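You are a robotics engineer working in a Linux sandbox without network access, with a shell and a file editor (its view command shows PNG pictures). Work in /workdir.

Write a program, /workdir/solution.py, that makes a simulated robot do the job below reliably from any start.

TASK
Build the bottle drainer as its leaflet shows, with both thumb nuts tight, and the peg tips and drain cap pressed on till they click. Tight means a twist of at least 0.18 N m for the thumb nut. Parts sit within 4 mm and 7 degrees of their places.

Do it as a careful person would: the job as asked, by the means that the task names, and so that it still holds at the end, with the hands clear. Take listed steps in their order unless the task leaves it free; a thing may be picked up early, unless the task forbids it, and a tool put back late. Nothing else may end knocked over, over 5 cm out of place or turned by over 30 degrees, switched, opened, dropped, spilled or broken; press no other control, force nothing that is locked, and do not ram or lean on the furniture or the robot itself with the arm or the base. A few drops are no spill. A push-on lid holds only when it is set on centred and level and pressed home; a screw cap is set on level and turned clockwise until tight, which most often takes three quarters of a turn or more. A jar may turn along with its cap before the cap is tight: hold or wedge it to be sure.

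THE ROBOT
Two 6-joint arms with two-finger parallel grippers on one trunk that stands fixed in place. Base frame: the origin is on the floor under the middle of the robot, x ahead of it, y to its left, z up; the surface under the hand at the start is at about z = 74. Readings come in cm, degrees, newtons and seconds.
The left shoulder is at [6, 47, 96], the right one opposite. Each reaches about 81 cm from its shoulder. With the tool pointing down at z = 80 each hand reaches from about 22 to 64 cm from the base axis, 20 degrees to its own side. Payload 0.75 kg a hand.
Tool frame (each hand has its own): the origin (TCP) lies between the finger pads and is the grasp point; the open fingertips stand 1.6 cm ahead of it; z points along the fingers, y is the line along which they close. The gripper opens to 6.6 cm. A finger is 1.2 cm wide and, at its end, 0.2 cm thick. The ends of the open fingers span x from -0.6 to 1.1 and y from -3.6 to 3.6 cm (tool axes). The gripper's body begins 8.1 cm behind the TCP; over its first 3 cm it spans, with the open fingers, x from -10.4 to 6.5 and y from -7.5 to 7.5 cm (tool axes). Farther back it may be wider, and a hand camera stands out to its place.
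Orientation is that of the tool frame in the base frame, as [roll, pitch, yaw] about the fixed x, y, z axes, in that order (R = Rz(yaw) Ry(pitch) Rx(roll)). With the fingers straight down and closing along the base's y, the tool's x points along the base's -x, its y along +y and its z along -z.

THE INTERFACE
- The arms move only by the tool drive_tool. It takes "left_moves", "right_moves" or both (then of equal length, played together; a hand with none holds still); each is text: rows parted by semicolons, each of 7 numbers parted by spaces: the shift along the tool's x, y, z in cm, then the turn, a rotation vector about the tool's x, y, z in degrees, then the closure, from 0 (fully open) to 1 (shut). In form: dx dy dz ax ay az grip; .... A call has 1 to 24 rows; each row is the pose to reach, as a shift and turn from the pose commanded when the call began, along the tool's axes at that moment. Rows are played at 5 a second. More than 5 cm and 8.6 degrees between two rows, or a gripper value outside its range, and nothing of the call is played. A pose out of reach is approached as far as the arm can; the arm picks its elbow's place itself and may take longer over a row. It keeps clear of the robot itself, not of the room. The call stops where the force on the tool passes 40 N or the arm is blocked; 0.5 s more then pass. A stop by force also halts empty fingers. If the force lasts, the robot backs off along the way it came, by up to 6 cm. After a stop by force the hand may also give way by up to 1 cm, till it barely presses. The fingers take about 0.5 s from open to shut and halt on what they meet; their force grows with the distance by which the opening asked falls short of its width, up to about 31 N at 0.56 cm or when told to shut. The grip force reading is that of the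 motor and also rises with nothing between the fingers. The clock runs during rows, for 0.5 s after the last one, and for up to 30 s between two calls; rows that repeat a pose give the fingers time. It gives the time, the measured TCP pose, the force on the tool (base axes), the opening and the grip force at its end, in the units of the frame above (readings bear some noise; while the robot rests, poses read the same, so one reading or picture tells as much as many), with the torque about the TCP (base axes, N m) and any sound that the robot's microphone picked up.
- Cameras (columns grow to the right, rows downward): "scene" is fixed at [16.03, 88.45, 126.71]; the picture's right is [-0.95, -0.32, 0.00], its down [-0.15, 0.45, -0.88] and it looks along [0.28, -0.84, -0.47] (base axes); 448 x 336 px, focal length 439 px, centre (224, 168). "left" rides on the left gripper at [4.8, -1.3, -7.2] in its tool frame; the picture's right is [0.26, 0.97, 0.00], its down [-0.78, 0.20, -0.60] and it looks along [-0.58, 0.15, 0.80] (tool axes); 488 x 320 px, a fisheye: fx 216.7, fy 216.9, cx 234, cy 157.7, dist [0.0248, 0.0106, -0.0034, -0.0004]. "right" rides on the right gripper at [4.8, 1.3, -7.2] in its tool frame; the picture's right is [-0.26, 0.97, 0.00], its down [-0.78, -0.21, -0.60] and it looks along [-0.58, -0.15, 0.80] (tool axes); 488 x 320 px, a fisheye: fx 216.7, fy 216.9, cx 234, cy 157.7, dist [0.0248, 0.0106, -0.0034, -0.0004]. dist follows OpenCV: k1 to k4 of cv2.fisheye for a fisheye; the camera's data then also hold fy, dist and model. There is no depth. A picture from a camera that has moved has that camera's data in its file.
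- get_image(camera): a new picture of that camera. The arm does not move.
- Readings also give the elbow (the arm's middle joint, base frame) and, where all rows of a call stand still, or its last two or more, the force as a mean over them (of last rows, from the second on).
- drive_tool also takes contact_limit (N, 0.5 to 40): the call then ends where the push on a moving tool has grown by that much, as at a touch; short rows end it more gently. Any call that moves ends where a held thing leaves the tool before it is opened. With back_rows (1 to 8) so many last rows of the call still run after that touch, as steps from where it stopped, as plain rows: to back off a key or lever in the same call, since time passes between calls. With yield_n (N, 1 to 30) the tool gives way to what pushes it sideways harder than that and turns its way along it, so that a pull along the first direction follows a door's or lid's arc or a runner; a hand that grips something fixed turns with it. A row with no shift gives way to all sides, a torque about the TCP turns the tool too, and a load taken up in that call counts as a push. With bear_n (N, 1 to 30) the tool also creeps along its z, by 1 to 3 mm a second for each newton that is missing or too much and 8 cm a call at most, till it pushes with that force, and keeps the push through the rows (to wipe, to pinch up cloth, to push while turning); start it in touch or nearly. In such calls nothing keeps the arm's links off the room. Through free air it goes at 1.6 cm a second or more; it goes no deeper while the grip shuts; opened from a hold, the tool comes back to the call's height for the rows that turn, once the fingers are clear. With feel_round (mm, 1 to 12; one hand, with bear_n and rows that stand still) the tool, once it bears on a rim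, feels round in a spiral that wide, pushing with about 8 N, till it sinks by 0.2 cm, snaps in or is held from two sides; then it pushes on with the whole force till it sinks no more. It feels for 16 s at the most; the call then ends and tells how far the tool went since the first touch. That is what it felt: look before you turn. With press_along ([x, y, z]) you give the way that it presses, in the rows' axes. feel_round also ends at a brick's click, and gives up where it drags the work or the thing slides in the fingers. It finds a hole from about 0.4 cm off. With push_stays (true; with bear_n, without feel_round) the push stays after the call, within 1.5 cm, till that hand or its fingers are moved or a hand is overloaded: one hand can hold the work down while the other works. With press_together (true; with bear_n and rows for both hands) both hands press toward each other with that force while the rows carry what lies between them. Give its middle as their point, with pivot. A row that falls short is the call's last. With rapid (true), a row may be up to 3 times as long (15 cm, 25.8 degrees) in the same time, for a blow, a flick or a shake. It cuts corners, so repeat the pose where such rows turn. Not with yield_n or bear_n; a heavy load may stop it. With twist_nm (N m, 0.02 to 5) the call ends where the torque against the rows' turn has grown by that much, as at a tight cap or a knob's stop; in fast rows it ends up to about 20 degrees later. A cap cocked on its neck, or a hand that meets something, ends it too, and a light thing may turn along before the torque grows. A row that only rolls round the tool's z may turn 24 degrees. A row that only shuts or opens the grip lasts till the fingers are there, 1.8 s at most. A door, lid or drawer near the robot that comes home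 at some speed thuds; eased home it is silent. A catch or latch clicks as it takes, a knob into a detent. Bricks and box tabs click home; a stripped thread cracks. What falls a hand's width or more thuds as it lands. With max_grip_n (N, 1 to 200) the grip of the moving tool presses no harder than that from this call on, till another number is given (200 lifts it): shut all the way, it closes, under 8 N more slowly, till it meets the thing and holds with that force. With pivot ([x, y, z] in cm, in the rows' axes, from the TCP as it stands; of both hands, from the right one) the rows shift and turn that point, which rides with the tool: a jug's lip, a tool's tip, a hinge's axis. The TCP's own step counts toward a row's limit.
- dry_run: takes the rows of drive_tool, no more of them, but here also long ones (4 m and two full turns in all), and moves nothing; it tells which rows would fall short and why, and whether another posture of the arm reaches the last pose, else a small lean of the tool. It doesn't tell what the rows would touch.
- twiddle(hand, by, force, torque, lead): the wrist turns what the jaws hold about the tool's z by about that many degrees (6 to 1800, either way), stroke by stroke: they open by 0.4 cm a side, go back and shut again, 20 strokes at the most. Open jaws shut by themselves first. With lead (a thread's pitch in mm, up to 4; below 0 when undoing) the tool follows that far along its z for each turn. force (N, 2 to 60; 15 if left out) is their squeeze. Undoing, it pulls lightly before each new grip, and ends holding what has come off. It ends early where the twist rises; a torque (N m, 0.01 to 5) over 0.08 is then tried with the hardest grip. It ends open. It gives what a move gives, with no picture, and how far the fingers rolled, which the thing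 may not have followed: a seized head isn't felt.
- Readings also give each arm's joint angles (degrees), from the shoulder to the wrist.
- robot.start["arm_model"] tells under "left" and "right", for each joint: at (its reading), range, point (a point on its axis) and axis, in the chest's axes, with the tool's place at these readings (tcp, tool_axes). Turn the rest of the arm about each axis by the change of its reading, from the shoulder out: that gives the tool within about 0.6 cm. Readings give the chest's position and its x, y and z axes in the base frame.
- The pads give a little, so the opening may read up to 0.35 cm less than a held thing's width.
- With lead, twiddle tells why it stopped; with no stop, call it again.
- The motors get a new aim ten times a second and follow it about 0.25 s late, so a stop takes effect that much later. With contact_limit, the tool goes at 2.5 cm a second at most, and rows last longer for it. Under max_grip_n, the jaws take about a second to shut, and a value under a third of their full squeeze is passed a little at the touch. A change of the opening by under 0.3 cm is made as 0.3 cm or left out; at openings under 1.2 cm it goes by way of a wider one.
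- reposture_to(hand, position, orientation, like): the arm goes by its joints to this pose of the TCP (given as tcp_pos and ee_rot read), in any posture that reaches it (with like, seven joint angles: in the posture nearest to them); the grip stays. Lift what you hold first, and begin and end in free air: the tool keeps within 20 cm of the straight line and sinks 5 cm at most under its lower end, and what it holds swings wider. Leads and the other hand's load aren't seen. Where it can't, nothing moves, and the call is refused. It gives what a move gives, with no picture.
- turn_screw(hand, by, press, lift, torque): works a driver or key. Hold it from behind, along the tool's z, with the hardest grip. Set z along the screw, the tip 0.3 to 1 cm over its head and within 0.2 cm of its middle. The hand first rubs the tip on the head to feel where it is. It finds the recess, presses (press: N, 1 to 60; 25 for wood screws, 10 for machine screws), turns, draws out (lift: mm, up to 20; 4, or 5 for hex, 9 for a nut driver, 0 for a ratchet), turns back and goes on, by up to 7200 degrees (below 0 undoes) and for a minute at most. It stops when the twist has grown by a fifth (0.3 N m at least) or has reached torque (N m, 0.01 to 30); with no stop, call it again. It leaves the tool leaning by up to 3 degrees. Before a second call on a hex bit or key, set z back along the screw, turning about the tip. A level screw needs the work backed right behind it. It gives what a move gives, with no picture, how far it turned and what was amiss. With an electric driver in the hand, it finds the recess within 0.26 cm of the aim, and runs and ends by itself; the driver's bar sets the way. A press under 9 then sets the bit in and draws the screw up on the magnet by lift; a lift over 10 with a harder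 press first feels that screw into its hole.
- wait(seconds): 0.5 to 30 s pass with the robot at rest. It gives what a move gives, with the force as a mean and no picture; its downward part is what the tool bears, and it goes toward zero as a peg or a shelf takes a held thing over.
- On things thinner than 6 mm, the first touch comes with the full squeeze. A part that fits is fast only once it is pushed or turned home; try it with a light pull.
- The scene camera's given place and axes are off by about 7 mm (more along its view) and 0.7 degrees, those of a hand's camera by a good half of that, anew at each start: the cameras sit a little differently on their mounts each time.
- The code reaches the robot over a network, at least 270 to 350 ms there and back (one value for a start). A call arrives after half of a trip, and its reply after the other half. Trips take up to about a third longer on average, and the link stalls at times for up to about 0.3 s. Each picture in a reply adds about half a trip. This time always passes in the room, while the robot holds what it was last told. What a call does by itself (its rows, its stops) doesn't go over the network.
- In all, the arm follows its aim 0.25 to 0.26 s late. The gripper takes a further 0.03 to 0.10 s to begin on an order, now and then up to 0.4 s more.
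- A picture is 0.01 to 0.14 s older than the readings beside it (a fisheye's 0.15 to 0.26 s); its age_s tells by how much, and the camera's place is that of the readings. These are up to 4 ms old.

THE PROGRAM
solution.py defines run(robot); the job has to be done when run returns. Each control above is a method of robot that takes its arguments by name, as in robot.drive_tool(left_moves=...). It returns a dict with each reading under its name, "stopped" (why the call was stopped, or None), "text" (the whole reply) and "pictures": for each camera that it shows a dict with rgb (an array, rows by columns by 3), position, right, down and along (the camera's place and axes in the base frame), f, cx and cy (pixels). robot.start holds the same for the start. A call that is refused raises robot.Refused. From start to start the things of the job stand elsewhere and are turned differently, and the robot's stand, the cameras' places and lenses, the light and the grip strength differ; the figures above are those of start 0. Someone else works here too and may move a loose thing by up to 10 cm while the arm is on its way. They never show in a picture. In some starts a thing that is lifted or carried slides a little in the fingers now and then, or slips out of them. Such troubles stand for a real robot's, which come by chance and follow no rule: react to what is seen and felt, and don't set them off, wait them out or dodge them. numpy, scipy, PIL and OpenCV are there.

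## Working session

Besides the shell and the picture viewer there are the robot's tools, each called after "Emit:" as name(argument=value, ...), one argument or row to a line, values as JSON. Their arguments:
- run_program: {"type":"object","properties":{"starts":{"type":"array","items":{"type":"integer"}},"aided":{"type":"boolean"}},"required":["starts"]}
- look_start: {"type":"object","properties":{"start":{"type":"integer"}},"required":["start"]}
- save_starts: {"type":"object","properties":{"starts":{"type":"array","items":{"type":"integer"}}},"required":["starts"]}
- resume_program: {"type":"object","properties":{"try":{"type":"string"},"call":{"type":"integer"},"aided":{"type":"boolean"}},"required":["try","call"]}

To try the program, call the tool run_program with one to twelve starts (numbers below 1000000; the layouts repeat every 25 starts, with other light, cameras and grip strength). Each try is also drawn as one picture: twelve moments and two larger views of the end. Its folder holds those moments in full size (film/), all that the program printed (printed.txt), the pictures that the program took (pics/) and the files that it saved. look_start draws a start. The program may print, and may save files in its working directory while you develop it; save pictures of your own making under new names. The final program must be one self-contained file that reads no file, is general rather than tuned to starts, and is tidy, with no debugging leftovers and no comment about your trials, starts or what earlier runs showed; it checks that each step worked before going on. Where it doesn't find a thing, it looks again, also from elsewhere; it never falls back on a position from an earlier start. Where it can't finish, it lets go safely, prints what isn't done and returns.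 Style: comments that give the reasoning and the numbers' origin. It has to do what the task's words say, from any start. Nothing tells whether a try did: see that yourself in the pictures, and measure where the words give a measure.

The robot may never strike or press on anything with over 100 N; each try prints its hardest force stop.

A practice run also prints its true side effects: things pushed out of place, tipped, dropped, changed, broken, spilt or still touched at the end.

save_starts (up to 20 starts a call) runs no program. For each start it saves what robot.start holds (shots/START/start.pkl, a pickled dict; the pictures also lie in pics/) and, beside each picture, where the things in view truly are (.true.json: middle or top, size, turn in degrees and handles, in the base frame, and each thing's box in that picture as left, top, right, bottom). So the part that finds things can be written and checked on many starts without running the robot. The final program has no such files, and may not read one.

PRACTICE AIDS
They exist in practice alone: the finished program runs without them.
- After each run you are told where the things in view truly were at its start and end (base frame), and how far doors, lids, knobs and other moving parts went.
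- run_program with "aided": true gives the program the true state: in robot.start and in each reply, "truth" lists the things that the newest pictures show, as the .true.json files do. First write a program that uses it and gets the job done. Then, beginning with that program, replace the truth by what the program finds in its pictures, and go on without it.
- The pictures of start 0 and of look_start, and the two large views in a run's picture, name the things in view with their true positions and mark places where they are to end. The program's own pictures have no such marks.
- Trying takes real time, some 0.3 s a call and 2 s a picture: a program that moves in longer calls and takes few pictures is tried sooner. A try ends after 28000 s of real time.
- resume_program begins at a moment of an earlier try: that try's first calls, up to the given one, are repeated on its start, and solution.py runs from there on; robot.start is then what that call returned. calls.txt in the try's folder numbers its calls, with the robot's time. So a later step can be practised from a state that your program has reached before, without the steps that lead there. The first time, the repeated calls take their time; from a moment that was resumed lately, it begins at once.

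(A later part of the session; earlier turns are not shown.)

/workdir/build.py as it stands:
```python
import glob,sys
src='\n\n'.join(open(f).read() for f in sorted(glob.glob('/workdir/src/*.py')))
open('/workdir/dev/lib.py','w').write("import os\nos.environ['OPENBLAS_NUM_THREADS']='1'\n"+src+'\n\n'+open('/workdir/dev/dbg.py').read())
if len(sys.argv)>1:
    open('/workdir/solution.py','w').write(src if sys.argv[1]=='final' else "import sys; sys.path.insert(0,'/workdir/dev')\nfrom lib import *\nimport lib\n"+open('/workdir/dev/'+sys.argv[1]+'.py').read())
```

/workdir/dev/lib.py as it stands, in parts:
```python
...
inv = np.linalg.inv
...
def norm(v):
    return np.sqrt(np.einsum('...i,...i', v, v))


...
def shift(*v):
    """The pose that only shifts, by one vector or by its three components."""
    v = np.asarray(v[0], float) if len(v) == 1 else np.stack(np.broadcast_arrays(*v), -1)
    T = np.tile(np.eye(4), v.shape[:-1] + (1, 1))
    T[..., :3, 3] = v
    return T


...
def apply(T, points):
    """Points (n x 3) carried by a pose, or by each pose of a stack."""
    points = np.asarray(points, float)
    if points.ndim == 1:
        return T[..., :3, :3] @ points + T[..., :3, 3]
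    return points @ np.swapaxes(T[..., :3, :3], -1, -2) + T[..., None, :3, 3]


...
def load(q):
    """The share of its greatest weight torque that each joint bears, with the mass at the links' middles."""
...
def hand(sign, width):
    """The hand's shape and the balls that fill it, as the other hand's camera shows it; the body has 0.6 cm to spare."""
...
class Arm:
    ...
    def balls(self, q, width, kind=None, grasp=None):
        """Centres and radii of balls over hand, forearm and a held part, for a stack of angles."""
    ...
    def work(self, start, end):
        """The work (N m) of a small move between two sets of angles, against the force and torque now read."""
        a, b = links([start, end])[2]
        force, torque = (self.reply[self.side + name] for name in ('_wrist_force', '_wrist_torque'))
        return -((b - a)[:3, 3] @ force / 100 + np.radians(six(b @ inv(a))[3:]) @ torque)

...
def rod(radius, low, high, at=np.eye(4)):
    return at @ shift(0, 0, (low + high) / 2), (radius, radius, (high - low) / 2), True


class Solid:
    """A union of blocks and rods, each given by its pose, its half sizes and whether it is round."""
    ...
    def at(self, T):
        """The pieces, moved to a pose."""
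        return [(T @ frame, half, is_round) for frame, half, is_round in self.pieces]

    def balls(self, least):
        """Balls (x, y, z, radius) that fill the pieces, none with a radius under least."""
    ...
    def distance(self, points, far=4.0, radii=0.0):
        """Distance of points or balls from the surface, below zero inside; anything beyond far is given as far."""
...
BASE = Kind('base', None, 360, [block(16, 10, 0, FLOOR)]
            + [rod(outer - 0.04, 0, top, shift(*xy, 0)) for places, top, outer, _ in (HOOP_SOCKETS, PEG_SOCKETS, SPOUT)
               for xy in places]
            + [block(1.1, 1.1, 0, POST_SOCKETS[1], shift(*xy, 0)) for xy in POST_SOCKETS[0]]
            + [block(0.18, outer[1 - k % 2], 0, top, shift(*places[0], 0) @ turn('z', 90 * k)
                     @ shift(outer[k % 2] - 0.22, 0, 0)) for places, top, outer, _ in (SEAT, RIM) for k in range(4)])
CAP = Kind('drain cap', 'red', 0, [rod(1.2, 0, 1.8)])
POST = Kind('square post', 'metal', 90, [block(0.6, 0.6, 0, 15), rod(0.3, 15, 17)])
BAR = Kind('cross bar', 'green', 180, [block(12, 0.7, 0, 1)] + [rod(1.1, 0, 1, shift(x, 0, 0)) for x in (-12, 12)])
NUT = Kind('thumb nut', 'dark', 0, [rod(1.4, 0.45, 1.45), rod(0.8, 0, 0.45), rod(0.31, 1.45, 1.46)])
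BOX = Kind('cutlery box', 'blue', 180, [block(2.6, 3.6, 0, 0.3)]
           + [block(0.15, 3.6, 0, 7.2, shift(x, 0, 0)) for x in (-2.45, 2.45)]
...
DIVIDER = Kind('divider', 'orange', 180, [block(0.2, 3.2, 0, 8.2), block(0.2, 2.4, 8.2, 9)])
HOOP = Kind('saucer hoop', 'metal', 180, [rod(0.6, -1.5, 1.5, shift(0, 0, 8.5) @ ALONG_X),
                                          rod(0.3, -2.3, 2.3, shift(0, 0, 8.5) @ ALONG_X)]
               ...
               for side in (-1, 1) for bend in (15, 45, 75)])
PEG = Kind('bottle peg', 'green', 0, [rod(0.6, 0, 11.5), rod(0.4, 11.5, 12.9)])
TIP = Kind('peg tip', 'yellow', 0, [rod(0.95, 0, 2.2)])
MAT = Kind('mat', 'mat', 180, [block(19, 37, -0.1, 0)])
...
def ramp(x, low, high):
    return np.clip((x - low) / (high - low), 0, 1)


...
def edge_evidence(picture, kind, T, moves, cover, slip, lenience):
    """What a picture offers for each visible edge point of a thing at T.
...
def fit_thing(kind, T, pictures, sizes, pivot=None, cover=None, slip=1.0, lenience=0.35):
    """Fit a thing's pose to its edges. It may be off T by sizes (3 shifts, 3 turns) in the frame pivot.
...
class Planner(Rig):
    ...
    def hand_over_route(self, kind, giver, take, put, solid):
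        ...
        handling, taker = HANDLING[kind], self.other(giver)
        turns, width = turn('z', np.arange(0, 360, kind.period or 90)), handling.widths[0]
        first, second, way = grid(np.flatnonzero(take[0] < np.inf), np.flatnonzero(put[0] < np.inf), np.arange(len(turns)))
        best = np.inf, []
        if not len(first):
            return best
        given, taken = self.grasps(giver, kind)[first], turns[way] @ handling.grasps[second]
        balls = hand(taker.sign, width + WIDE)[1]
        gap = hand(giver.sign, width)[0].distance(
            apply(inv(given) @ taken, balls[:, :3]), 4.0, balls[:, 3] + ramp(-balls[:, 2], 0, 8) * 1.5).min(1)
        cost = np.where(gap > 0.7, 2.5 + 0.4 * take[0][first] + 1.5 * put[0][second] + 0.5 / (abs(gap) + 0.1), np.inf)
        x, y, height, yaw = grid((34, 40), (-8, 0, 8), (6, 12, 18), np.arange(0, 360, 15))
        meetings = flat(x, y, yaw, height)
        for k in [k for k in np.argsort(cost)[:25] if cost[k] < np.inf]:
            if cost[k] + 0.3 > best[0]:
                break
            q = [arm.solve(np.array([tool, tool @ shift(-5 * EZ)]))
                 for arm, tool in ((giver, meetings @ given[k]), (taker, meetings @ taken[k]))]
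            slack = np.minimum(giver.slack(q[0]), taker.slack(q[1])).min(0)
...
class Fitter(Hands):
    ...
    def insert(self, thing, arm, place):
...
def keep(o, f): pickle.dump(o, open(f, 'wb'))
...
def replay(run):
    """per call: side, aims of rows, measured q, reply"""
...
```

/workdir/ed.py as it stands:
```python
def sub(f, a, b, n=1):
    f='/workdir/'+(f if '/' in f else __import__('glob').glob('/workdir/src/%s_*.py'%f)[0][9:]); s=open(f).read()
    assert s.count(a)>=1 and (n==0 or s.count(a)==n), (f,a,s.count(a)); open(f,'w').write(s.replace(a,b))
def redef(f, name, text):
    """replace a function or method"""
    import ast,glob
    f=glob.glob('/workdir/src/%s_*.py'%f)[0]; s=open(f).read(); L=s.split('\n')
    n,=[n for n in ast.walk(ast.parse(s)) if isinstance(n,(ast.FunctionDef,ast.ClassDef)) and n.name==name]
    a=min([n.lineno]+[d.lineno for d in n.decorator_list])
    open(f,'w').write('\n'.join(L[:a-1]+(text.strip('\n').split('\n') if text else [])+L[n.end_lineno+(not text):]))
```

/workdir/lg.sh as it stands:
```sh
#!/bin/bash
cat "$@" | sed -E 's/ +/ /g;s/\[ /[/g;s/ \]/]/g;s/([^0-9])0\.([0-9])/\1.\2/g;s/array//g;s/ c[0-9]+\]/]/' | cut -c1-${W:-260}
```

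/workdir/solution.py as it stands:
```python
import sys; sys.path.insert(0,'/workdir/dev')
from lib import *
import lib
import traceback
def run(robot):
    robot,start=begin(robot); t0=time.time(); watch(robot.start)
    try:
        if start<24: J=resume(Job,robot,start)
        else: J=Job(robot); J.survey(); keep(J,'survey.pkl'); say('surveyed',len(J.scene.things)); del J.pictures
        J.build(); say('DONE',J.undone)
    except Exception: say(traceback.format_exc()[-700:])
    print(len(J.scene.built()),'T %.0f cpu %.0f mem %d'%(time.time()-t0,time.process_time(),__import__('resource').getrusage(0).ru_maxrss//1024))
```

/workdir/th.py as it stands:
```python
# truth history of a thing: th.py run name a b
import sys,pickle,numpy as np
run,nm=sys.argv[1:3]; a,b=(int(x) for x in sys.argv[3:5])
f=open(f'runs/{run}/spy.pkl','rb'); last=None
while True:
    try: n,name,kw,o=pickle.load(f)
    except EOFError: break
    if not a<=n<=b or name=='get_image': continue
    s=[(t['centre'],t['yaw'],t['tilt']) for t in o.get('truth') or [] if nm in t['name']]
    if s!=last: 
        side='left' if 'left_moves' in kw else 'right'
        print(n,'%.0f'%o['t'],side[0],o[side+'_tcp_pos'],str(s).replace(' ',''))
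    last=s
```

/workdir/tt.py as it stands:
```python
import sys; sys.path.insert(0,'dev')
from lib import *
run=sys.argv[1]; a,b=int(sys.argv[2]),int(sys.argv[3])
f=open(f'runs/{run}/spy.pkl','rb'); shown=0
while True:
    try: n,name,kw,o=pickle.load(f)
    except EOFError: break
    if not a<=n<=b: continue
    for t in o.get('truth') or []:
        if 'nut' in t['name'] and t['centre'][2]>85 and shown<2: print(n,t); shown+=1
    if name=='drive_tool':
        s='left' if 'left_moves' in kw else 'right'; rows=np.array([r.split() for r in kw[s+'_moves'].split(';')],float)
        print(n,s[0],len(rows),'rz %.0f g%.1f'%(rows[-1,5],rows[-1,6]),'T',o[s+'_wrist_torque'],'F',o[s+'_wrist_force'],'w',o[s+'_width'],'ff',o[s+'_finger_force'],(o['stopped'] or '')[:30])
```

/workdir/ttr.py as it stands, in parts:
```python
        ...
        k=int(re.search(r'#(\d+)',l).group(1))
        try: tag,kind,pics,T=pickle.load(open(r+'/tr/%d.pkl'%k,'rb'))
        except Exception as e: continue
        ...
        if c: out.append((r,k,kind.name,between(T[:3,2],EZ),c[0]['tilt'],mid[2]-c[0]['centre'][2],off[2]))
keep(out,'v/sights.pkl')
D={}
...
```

View /workdir/v/a.png

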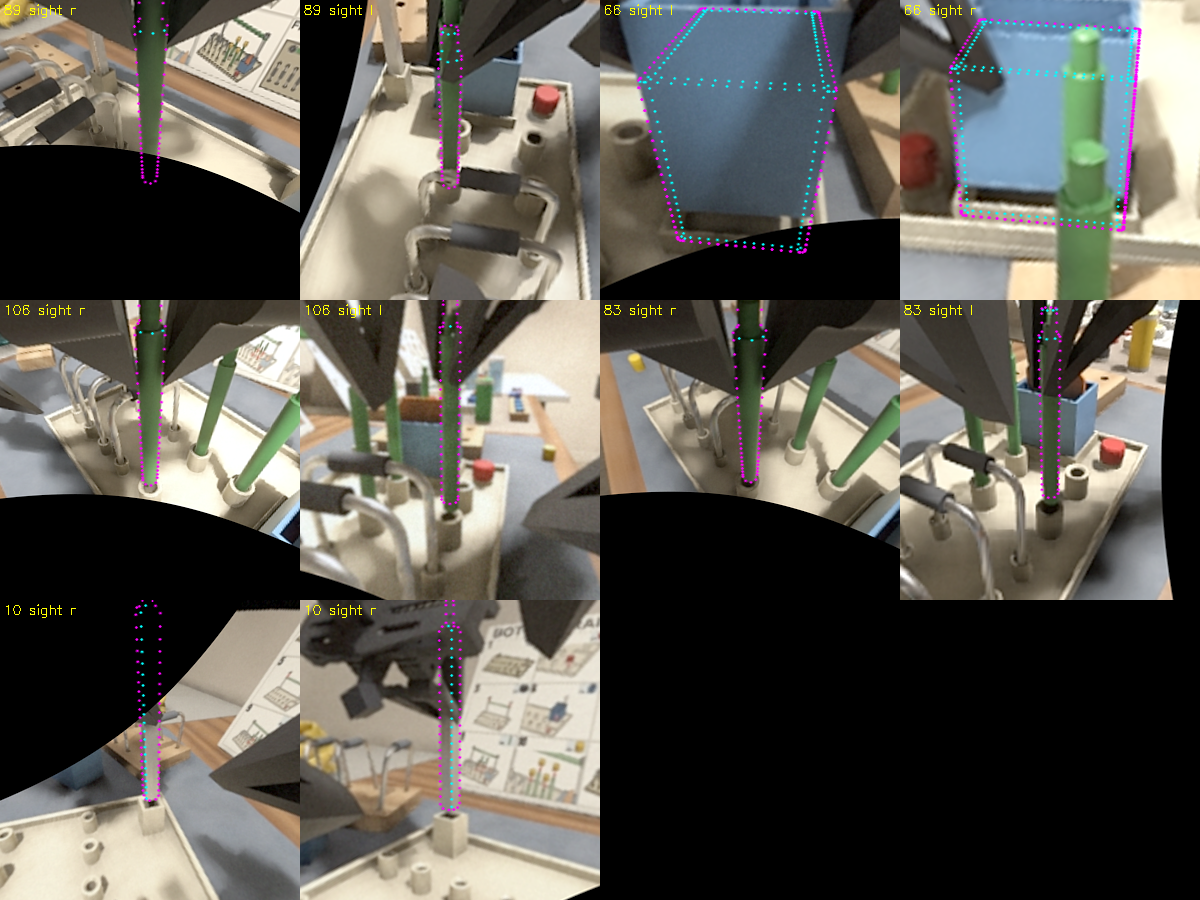

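```bash
cd /workdir; cat > /tmp/p.py <<'E'
from ed import *
sub('e',"[rod(1.2, 0, 1.8)]","[rod(1.2, 0, 1.62), rod(1.08, 1.62, 1.8)]")
sub('e',"[rod(0.95, 0, 2.2)]","[rod(0.95, 0, 1.87), rod(0.72, 1.87, 2.2)]")
sub('i',"""        gap = hand(giver.sign, width)[0].distance(
            apply(inv(given) @ taken, balls[:, :3]), 4.0, balls[:, 3] + ramp(-balls[:, 2], 0, 8) * 1.5).min(1)
""","""        radii = balls[:, 3] + ramp(-balls[:, 2], 0, 8) * 1.5
        gap = np.concatenate([hand(giver.sign, width)[0].distance(apply(some, balls[:, :3]), 4.0, radii).min(1)
                              for some in np.array_split(inv(given) @ taken, len(first) // 1000 + 1)])
""")
E
PYTHONPATH=. python /tmp/p.py; python build.py; cat > tdz.py <<'E'
import sys,glob,re; sys.path.insert(0,'dev')
from lib import *
def ends(kind,T,pics,cover):
    tot=0;n=0
    for p in pics:
        e=edge_evidence(p,kind,T,shift(0,0,1e-4)[None],cover,0.5,0.35)
        if e is None: continue
        J,place,weight,outline=e
        w=abs(J[:,0])*norm(T[:3,3]-p.camera[:3,3])/21.7   # 0..1 across
        met=(weight*np.exp(-.5*(place/1.0)**2)).max(1)
        w=np.minimum(w,1)**2
        tot+=(w*met).sum(); n+=w.sum()
    return tot,n
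out=[]; rng=np.random.default_rng(0)
S=[s for s in pickle.load(open('v/sights.pkl','rb')) if s[2] in ('square post','bottle peg','cutlery box','saucer hoop','divider') and '015' in s[0] and abs(s[5])<2.5]
for r,k,n,a,b,dz,oz in S[int(sys.argv[1])::2]:
    tag,kind,pics,T=pickle.load(open(r+'/tr/%d.pkl'%k,'rb'))
    pics=[p for p in pics if p.share>.42]
    if not pics: continue
    cover=Solid(BASE.solid.at(pics[0].camera@pics[0].sighting[0]))
    T0=shift(0,0,-dz)@T
    for d in (0,1.0):
        G=shift(0,0,d+rng.normal()*.15)@T0; pivot=G@shift(0,0,.75*kind.height); row=[]
        for drop in (0,.5,1.0,1.5):
            F,sh,doubt=fit_thing(kind,shift(0,0,-drop)@G,pics,(.3,.2,.3,1.5,1.5,1.2),pivot,cover,.3)
            row.append(((F-T0)[2,3],sh,*ends(kind,F,pics,cover),(G-F)[2,3]))
        out.append((n,d,np.array(row),r,k))
keep(out,'v/dz%s.pkl'%sys.argv[1])
E
(python tdz.py 0 & python tdz.py 1; wait); cat > /tmp/a.py <<'E'
import pickle,numpy as np
O=pickle.load(open('v/dz0.pkl','rb'))+pickle.load(open('v/dz1.pkl','rb'))
def ev(name,f):
    s=name
    for n in ('square post','bottle peg','cutlery box','saucer hoop','divider'):
        s+=' | '+n[-4:]
        for d in (0,1.0):
            e=np.array([R[np.argmax(f(R)),0] for nn,dd,R,*_ in O if nn==n and dd==d]); s+=' %d/%d'%((abs(e)>.45).sum(),len(e))
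    print(s)
ev('first',lambda R:-np.arange(4))
ev('share',lambda R:R[:,1]+.04*(np.arange(4)==0))
for c in (0,.2,.35):
  for pen in (0,1,2): ev('ends %.2f %d'%(c,pen),lambda R:R[:,2]-c*R[:,3]-pen*abs(R[:,4]))
ev('mix',lambda R:R[:,2]-.2*R[:,3]-1*abs(R[:,4])+10*R[:,1])
E
python /tmp/a.py
```

```text
first | post 1/53 50/53 |  peg 1/44 43/44 |  box 0/12 1/12 | hoop 1/33 24/33 | ider 0/7 5/7
share | post 1/53 10/53 |  peg 2/44 24/44 |  box 1/12 0/12 | hoop 1/33 1/33 | ider 0/7 0/7
ends 0.00 0 | post 7/53 3/53 |  peg 6/44 8/44 |  box 0/12 0/12 | hoop 2/33 0/33 | ider 0/7 0/7
ends 0.00 1 | post 4/53 6/53 |  peg 2/44 16/44 |  box 0/12 0/12 | hoop 1/33 0/33 | ider 0/7 0/7
ends 0.00 2 | post 4/53 7/53 |  peg 2/44 20/44 |  box 0/12 0/12 | hoop 1/33 0/33 | ider 0/7 0/7
ends 0.20 0 | post 6/53 3/53 |  peg 9/44 6/44 |  box 0/12 0/12 | hoop 2/33 0/33 | ider 0/7 0/7
ends 0.20 1 | post 4/53 4/53 |  peg 5/44 13/44 |  box 0/12 0/12 | hoop 1/33 0/33 | ider 0/7 0/7
ends 0.20 2 | post 4/53 6/53 |  peg 2/44 16/44 |  box 0/12 0/12 | hoop 1/33 0/33 | ider 0/7 0/7
ends 0.35 0 | post 6/53 3/53 |  peg 12/44 6/44 |  box 0/12 0/12 | hoop 2/33 0/33 | ider 0/7 0/7
ends 0.35 1 | post 4/53 4/53 |  peg 8/44 11/44 |  box 0/12 0/12 | hoop 1/33 0/33 | ider 0/7 0/7
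ends 0.35 2 | post 4/53 5/53 |  peg 5/44 14/44 |  box 0/12 0/12 | hoop 1/33 0/33 | ider 0/7 0/7
mix | post 4/53 3/53 |  peg 6/44 12/44 |  box 0/12 0/12 | hoop 1/33 0/33 | ider 0/7 0/7
```

```bash
cd /workdir; grep -H "  ! .*stopped\|REFUSED" runs/01[2345]_*/out.txt | cut -c6-190; cat > /tmp/a.py <<'E'
import sys,glob; sys.path.insert(0,'dev')
from lib import *
A=[]
for r in sorted(glob.glob('runs/01[45]_*')):
    try: R=replay(r[5:])
    except Exception as e: continue
    A+=[(q[2],norm(np.array(o[side+'_wrist_force']))) for n,side,aims,q,o in R]
A=np.array(A)
for a,b in ((0,33),(33,36),(36,40),(40,45),(45,55),(55,70),(70,180)):
    v=A[(A[:,0]>=a)&(A[:,0]<b),1]; print(a,b,len(v),np.percentile(v,[50,90,99,100]) if len(v) else '')
E
python /tmp/a.py; grep -h "  ! " runs/01[2345]_*/out.txt | sed -E 's/^\[[^]]*\] +! //; s/[0-9.]+/N/g' | sort | uniq -c | sort -rn | cut -c1-220
```

```text
012_start25/out.txt:[314 810s c36]   ! ['stopped in row 4 (left hand): the held thing left the tool (reset)']
012_start25/out.txt:[322 830s c36]   ! ['stopped in row 16 (left hand): the held thing left the tool (reset)']
012_start25/out.txt:[330 847s c36]   ! ['stopped in row 1 (left hand): the held thing left the tool (reset)']
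012_start25/out.txt:[337 864s c37]   ! ['stopped in row 12 (left hand): the held thing left the tool (reset)']
012_start25/out.txt:[344 877s c37]   ! ['stopped in row 13 (left hand): the held thing left the tool (reset)']
012_start25/out.txt:[351 891s c37]   ! ['stopped in row 17 (left hand): the held thing left the tool (reset)']
012_start25/out.txt:[358 903s c37]   ! ['stopped in row 5 (left hand): the torque grew by the amount asked (reset)']
012_start25/out.txt:[443 1186s c39]   ! ['stopped in row 22 (right hand): the held thing left the tool (reset)']
012_start25/out.txt:[450 1204s c40]   ! ['stopped in row 23 (right hand): the held thing left the tool (reset)']
012_start26/out.txt:[414 1028s c57]   ! ['stopped in row 12 (left hand): the held thing left the tool (reset)']
012_start27/out.txt:[306 722s c50]   ! ['stopped in row 4 (left hand): the force on the tool passed its limit at 40 N (the readings are from after the stop) (reset)']
012_start28/out.txt:[479 1116s c41]   ! ['stopped in row 8 (left hand): the held thing left the tool (reset)']
012_start28/out.txt:[486 1126s c41]   ! ['stopped in row 6 (left hand): the held thing left the tool (reset)']
012_start28/out.txt:[614 1494s c45]   ! ['stopped in row 14 (right hand): the torque grew by the amount asked (reset)']
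012_start28/out.txt:[621 1510s c45]   ! ['stopped in row 12 (right hand): the torque grew by the amount asked (reset)']
012_start28/out.txt:[636 1543s c45]   ! ['stopped in row 4 (right hand): the torque grew by the amount asked (reset)']
012_start28/out.txt:[644 1560s c45]   ! ['stopped in row 3 (right hand): the torque grew by the amount asked (reset)']
012_start28/out.txt:[652 1578s c45]   ! ['stopped in row 12 (right hand): the held thing left the tool (reset)']
012_start28/out.txt:[673 1629s c46]   ! ['stopped in row 8 (right hand): the torque grew by the amount asked (reset)']
012_start28/out.txt:[688 1660s c46]   ! ['stopped in row 4 (right hand): the torque grew by the amount asked (reset)']
012_start28/out.txt:[696 1679s c46]   ! ['stopped in row 13 (right hand): the held thing left the tool (reset)']
012_start28/out.txt:[704 1697s c46]   ! ['stopped in row 5 (right hand): the held thing left the tool (reset)']
012_start28/out.txt:[712 1715s c47]   ! ['stopped in row 13 (right hand): the held thing left the tool (reset)']
012_start28/out.txt:[720 1732s c47]   ! ['stopped in row 4 (right hand): the held thing left the tool (reset)']
012_start28/out.txt:[740 1778s c48]   ! ['heard: thud, thud', 'stopped in row 6 (right hand): the held thing left the tool (reset)']
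012_start29/out.txt:[395 949s c47]   ! ['stopped in row 11 (left hand): the held thing left the tool (reset)']
012_start29/out.txt:[403 968s c48]   ! ['stopped in row 9 (left hand): the held thing left the tool (reset)']
012_start29/out.txt:[411 987s c48]   ! ['stopped in row 9 (left hand): the held thing left the tool (reset)']
012_start31/out.txt:[115 289s c23]   ! ['stopped in row 1 (left hand): the force on the tool passed its limit at 40 N (the readings are from after the stop) (reset)']
012_start31/out.txt:[392 983s c58]   ! ['stopped in row 4 (left hand): the torque grew by the amount asked (reset)']
012_start31/out.txt:[399 996s c59]   ! ['stopped in row 19 (left hand): the held thing left the tool (reset)']
012_start31/out.txt:[406 1009s c59]   ! ['stopped in row 4 (left hand): the torque grew by the amount asked (reset)']
012_start31/out.txt:[490 1278s c63]   ! ['stopped in row 23 (left hand): the torque grew by the amount asked (reset)']
012_start31/out.txt:[497 1293s c64]   ! ['stopped in row 17 (left hand): the held thing left the tool (reset)']
012_start31/out.txt:[504 1306s c64]   ! ['stopped in row 11 (left hand): the held thing left the tool (reset)']
012_start31/out.txt:[511 1319s c65]   ! ['stopped in row 11 (left hand): the held thing left the tool (reset)']
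012_start31/out.txt:[518 1331s c65]   ! ['stopped in row 10 (left hand): the held thing left the tool (reset)']
012_start31/out.txt:[525 1344s c65]   ! ['stopped in row 11 (left hand): the held thing left the tool (reset)']
012_start31/out.txt:[532 1357s c66]   ! ['stopped in row 11 (left hand): the held thing left the tool (reset)']
012_start31/out.txt:[539 1370s c66]   ! ['stopped in row 11 (left hand): the held thing left the tool (reset)']
012_start31/out.txt:[546 1382s c67]   ! ['stopped in row 11 (left hand): the held thing left the tool (reset)']
012_start31/out.txt:[553 1395s c67]   ! ['stopped in row 11 (left hand): the held thing left the tool (reset)']
012_start31/out.txt:[560 1408s c67]   ! ['stopped in row 11 (left hand): the held thing left the tool (reset)']
012_start31/out.txt:[593 1494s c69]   ! ['stopped in row 11 (left hand): the held thing left the tool (reset)']
012_start31/out.txt:[600 1506s c70]   ! ['stopped in row 11 (left hand): the held thing left the tool (reset)']
012_start31/out.txt:[607 1520s c70]   ! ['stopped in row 14 (left hand): the held thing left the tool (reset)']
012_start31/out.txt:[614 1533s c71]   ! ['stopped in row 11 (left hand): the held thing left the tool (reset)']
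012_start31/out.txt:[621 1546s c71]   ! ['stopped in row 11 (left hand): the held thing left the tool (reset)']
012_start31/out.txt:[628 1559s c71]   ! ['stopped in row 11 (left hand): the held thing left the tool (reset)']
012_start31/out.txt:[635 1573s c72]   ! ['stopped in row 12 (left hand): the held thing left the tool (reset)']
012_start31/out.txt:[668 1662s c73]   ! ['stopped in row 8 (left hand): the held thing left the tool (reset)']
012_start31/out.txt:[678 1692s c74]   ! ['stopped in row 16 (left hand): the held thing left the tool (reset)']
012_start31/out.txt:[686 1714s c74]   ! ['stopped in row 23 (left hand): the held thing left the tool (reset)']
012_start31/out.txt:[693 1729s c75]   ! ['stopped in row 10 (left hand): the held thing left the tool (reset)']
012_start31/out.txt:[700 1742s c75]   ! ['stopped in row 11 (left hand): the held thing left the tool (reset)']
012_start31/out.txt:[707 1755s c76]   ! ['stopped in row 11 (left hand): the held thing left the tool (reset)']
012_start31/out.txt:[714 1768s c76]   ! ['stopped in row 11 (left hand): the held thing left the tool (reset)']
012_start31/out.txt:[721 1782s c77]   ! ['stopped in row 15 (left hand): the held thing left the tool (reset)']
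012_start31/out.txt:[728 1795s c77]   ! ['stopped in row 11 (left hand): the held thing left the tool (reset)']
012_start31/out.txt:[760 1885s c78]   ! ['stopped in row 19 (left hand): the held thing left the tool (reset)']
012_start31/out.txt:[767 1899s c78]   ! ['stopped in row 16 (left hand): the held thing left the tool (reset)']
012_start31/out.txt:[774 1912s c78]   ! ['stopped in row 9 (left hand): the held thing left the tool (reset)']
012_start31/out.txt:[781 1925s c79]   ! ['stopped in row 16 (left hand): the held thing left the tool (reset)']
012_start31/out.txt:[788 1938s c79]   ! ['stopped in row 9 (left hand): the held thing left the tool (reset)']
012_start31/out.txt:[795 1949s c79]   ! ['stopped in row 9 (left hand): the held thing left the tool (reset)']
012_start31/out.txt:[802 1961s c79]   ! ['stopped in row 9 (left hand): the held thing left the tool (reset)']
012_start31/out.txt:[809 1975s c79]   ! ['stopped in row 16 (left hand): the held thing left the tool (reset)']
012_start31/out.txt:[816 1989s c80]   ! ['stopped in row 16 (left hand): the held thing left the tool (reset)']
012_start31/out.txt:[823 2001s c80]   ! ['stopped in row 9 (left hand): the held thing left the tool (reset)']
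012_start31/out.txt:[830 2013s c80]   ! ['stopped in row 9 (left hand): the held thing left the tool (reset)']
012_start31/out.txt:[837 2026s c80]   ! ['stopped in row 16 (left hand): the held thing left the tool (reset)']
012_start31/out.txt:[844 2039s c80]   ! ['stopped in row 14 (left hand): the held thing left the tool (reset)']
012_start31/out.txt:[851 2051s c81]   ! ['stopped in row 9 (left hand): the held thing left the tool (reset)']
012_start31/out.txt:[858 2064s c81]   ! ['stopped in row 16 (left hand): the held thing left the tool (reset)']
012_start31/out.txt:[865 2077s c81]   ! ['stopped in row 14 (left hand): the held thing left the tool (reset)']
012_start31/out.txt:[872 2090s c81]   ! ['stopped in row 14 (left hand): the held thing left the tool (reset)']
012_start31/out.txt:[879 2102s c81]   ! ['heard: thud, thud', 'stopped in row 10 (left hand): the held thing left the tool (reset)']
012_start31/out.txt:[886 2115s c82]   ! ['stopped in row 14 (left hand): the held thing left the tool (reset)']
012_start31/out.txt:[893 2127s c82]   ! ['stopped in row 10 (left hand): the held thing left the tool (reset)']
012_start31/out.txt:[925 2219s c83]   ! ['stopped in row 19 (left hand): the held thing left the tool (reset)']
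012_start31/out.txt:[932 2234s c83]   ! ['stopped in row 15 (left hand): the held thing left the tool (reset)']
012_start31/out.txt:[939 2248s c84]   ! ['stopped in row 15 (left hand): the held thing left the tool (reset)']
012_start31/out.txt:[946 2262s c84]   ! ['stopped in row 15 (left hand): the held thing left the tool (reset)']
012_start31/out.txt:[953 2276s c84]   ! ['stopped in row 18 (left hand): the held thing left the tool (reset)']
012_start31/out.txt:[961 2292s c84]   ! ['stopped in row 3 (left hand): the held thing left the tool (reset)']
012_start32/out.txt:[370 971s c46]   ! ['stopped in row 19 (left hand): the held thing left the tool (reset)']
012_start32/out.txt:[377 985s c46]   ! ['stopped in row 15 (left hand): the held thing left the tool (reset)']
012_start32/out.txt:[384 1001s c46]   ! ['stopped in row 19 (left hand): the held thing left the tool (reset)']
012_start32/out.txt:[391 1015s c46]   ! ['stopped in row 8 (left hand): the held thing left the tool (reset)']
012_start32/out.txt:[398 1028s c46]   ! ['stopped in row 11 (left hand): the held thing left the tool (reset)']
012_start32/out.txt:[405 1043s c46]   ! ['stopped in row 16 (left hand): the held thing left the tool (reset)']
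012_start32/out.txt:[412 1058s c46]   ! ['stopped in row 15 (left hand): the held thing left the tool (reset)']
012_start32/out.txt:[419 1072s c46]   ! ['stopped in row 16 (left hand): the held thing left the tool (reset)']
012_start32/out.txt:[426 1087s c46]   ! ['stopped in row 20 (left hand): the held thing left the tool (reset)']
012_start32/out.txt:[433 1103s c47]   ! ['stopped in row 17 (left hand): the held thing left the tool (reset)']
012_start32/out.txt:[440 1115s c47]   ! ['stopped in row 7 (left hand): the held thing left the tool (reset)']
012_start32/out.txt:[600 1532s c51]   ! ['stopped in row 13 (right hand): the held thing left the tool (reset)']
012_start32/out.txt:[607 1547s c51]   ! ['stopped in row 17 (right hand): the held thing left the tool (reset)']
012_start32/out.txt:[614 1563s c51]   ! ['stopped in row 19 (right hand): the held thing left the tool (reset)']
012_start32/out.txt:[621 1581s c51]   ! ['stopped in row 20 (right hand): the held thing left the tool (reset)']
012_start32/out.txt:[628 1598s c51]   ! ['stopped in row 19 (right hand): the held thing left the tool (reset)']
012_start32/out.txt:[635 1615s c51]   ! ['stopped in row 18 (right hand): the held thing left the tool (reset)']
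012_start32/out.txt:[642 1631s c52]   ! ['stopped in row 19 (right hand): the held thing left the tool (reset)']
012_start32/out.txt:[649 1646s c52]   ! ['stopped in row 16 (right hand): the held thing left the tool (reset)']
012_start32/out.txt:[656 1664s c52]   ! ['stopped in row 17 (right hand): the held thing left the tool (reset)']
012_start32/out.txt:[663 1679s c52]   ! ['stopped in row 15 (right hand): the held thing left the tool (reset)']
012_start32/out.txt:[670 1693s c52]   ! ['stopped in row 14 (right hand): the held thing left the tool (reset)']
012_start32/out.txt:[677 1708s c52]   ! ['stopped in row 14 (right hand): the held thing left the tool (reset)']
012_start32/out.txt:[684 1724s c53]   ! ['stopped in row 13 (right hand): the held thing left the tool (reset)']
012_start32/out.txt:[691 1739s c53]   ! ['stopped in row 15 (right hand): the held thing left the tool (reset)']
012_start32/out.txt:[698 1754s c53]   ! ['stopped in row 14 (right hand): the held thing left the tool (reset)']
012_start32/out.txt:[705 1769s c53]   ! ['stopped in row 14 (right hand): the held thing left the tool (reset)']
012_start32/out.txt:[712 1783s c53]   ! ['stopped in row 15 (right hand): the held thing left the tool (reset)']
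012_start32/out.txt:[719 1799s c53]   ! ['stopped in row 14 (right hand): the held thing left the tool (reset)']
012_start32/out.txt:[726 1814s c54]   ! ['stopped in row 15 (right hand): the held thing left the tool (reset)']
012_start32/out.txt:[735 1830s c54]   ! ['stopped in row 11 (right hand): the held thing left the tool (reset)']
014_start40/out.txt:[190 490s c52]   ! ['stopped in row 12 (left hand): the held thing left the tool (reset)']
014_start41/out.txt:[590 1386s c63]   ! ['stopped in row 9 (left hand): the held thing left the tool (reset)']
015_start55/out.txt:[1109 2632s c100]   ! ['heard: snap', 'stopped in row 3 (left hand): the force on the tool passed its limit at 40 N (the readings are from after the stop) (reset)']
0 33 61 [17.73 28.59 35.57 35.75]
33 36 391 [24.42 28.59 32.13 33.76]
36 40 1999 [23.35 28.46 31.37 34.78]
40 45 1742 [22.79 27.2  30.2  33.36]
45 55 2324 [18.48 26.06 29.43 32.19]
55 70 3562 [17.97 22.6  25.6  35.05]
70 180 6070 [10.67 17.73 20.92 30.5 ]
     77 ['stopped in row N (left hand): the held thing left the tool (reset)']
     60 ['heard: snap']
     27 ['stopped in row N (right hand): the held thing left the tool (reset)']
      6 ['stopped in row N (right hand): the torque grew by the amount asked (reset)']
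      6 ["left hand out of reach, approached as far as the arm can: row N (row N: the arm would meet the robot's body; short by N cm and N degrees)"]
      4 ['stopped in row N (left hand): the torque grew by the amount asked (reset)']
      4 ['left hand out of reach, approached as far as the arm can: row N (row N: joint N at its end (N is at the shoulder); short by N cm and N degrees)']
      3 ['heard: thud']
      2 ['stopped in row N (left hand): the force on the tool passed its limit at N N (the readings are from after the stop) (reset)']
      1 ['heard: thud, thud']
      1 ['heard: thud, thud', 'stopped in row N (right hand): the held thing left the tool (reset)']
      1 ['heard: thud, thud', 'stopped in row N (left hand): the held thing left the tool (reset)']
      1 ['heard: snap', 'stopped in row N (left hand): the force on the tool passed its limit at N N (the readings are from after the stop) (reset)']
```

```bash
cd /workdir; grep -B4 -A3 "held thing left" runs/014_start4[01]/out.txt -h | W=170 ./lg.sh; grep -H -B3 "heard: thud'" runs/01[2345]_*/out.txt | W=150 ./lg.sh | cut -c6-; python th.py 014_start40 'cross bar' 183 193; python tt.py 014_start40 184 191
```

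```text
[184 475s] ===== cross bar L30 1.87
[186 481s] #13 take cross bar base [51] share .44 off [-.16 -.01 0. 0. 0. -.25]
[189 486s] gripped 1.51 [.12 .06 -.02]
[190 490s] TRUTH cross bar [22.9 4. 74.5] tilt 180 yaw -98.00 hand 9
[190 490s] ! ['stopped in row 12 (left hand): the held thing left the tool (reset)']
[190 490s] TROUBLE fit the left arm was stopped: stopped in row 12 (left hand): the held thing left the tool; the commanded pose is now the measured one ['fit', 'fetch', 
[208 541s] looked again [27.1 3.69 79.72] []
[208 541s] ===== cross bar L25 2.74
[210 546s] #14 take cross bar base [55] share .64 off [.01 -.08 -0. 0. 0. -.1]
--
[583 1368s] looked again [54.26 2.76 91.] []
[583 1368s] ===== thumb nut L35 2.35
[586 1377s] #42 take thumb nut base [-100] share .68 off [-.4 -.02 -.02 -0. 0. 0.]
[589 1383s] gripped 2.54 [.13 -.17 -.04]
[590 1386s] ! ['stopped in row 9 (left hand): the held thing left the tool (reset)']
[590 1386s] TROUBLE fit the left arm was stopped: stopped in row 9 (left hand): the held thing left the tool; the commanded pose is now the measured one ['fit', 'fetch', 
[590 1386s] e commanded pose is now the measured one

During handling of the above exception, another exception occurred:
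012_start26/out.txt-[178 434s] TRUTH bottle peg [54.6 -14.4 80.9] tilt 1 yaw -100.00 hand 16
012_start26/out.txt-[178 434s] TRUTH bottle peg [55.3 -31.2 80.6] tilt 11 yaw -45.00 hand 30
012_start26/out.txt-[179 436s] TRUTH bottle peg [50.6 -31.8 74.6] tilt 90 yaw 91.00 hand 34
012_start26/out.txt:[179 436s] ! ['heard: thud']

012_start31/out.txt-[879 2102s] ! ['heard: thud, thud', 'stopped in row 10 (left hand): the held thing left the tool (reset)']
012_start31/out.txt-[879 2102s] stroke 40 1291 [-.61 -.02 .51] -.04 .00
012_start31/out.txt-[880 2104s] TRUTH peg tip [24.3 52.1 .9] tilt 89 yaw -133.00 hand 93
012_start31/out.txt:[880 2104s] ! ['heard: thud']

014_start41/out.txt-[547 1269s] #38 sight thumb nut base [70, -100, -100] share .41 unsure .077 off [.27 0. -.05 -.2 -3.53 -.01]
014_start41/out.txt-[547 1269s] under .79 [.09 .3]
014_start41/out.txt-[550 1277s] in [.37 .18 .84] entry 1.25
014_start41/out.txt:[551 1278s] ! ['heard: thud']
185 481 l [27.43, 6.4, 80.64] [([27.1,3.5,74.5],-96.0,0)]
189 486 l [27.03, 3.63, 76.23] [([27.0,3.5,74.5],-96.0,0)]
190 490 l [27.0, 3.74, 81.95] [([22.9,4.0,74.5],-98.0,180)]
185 l 15 rz 3 g0.5 T [0.13, 0.23, -0.19] F [9.3, -10.7, -6.5] w 3.19 ff 0.1 
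187 l 4 rz 0 g0.5 T [0.11, 0.2, -0.2] F [-5.7, 9.4, 5.6] w 3.19 ff 0.1 
188 l 6 rz 0 g0.5 T [0.07, 0.22, -0.19] F [-5.1, 8.9, 5.7] w 3.19 ff 0.0 
189 l 2 rz 0 g1.0 T [0.16, 0.21, -0.21] F [-3.1, 5.6, 5.8] w 1.51 ff 27.3 
190 l 13 rz 0 g1.0 T [-0.06, -0.1, 0.06] F [-2.0, 1.7, -0.3] w 0.0 ff 21.3 stopped in row 12 (left hand):
191 l 2 rz 0 g1.0 T [-0.05, -0.06, 0.09] F [-1.4, 2.0, -0.1] w 0.0 ff 21.1 
```

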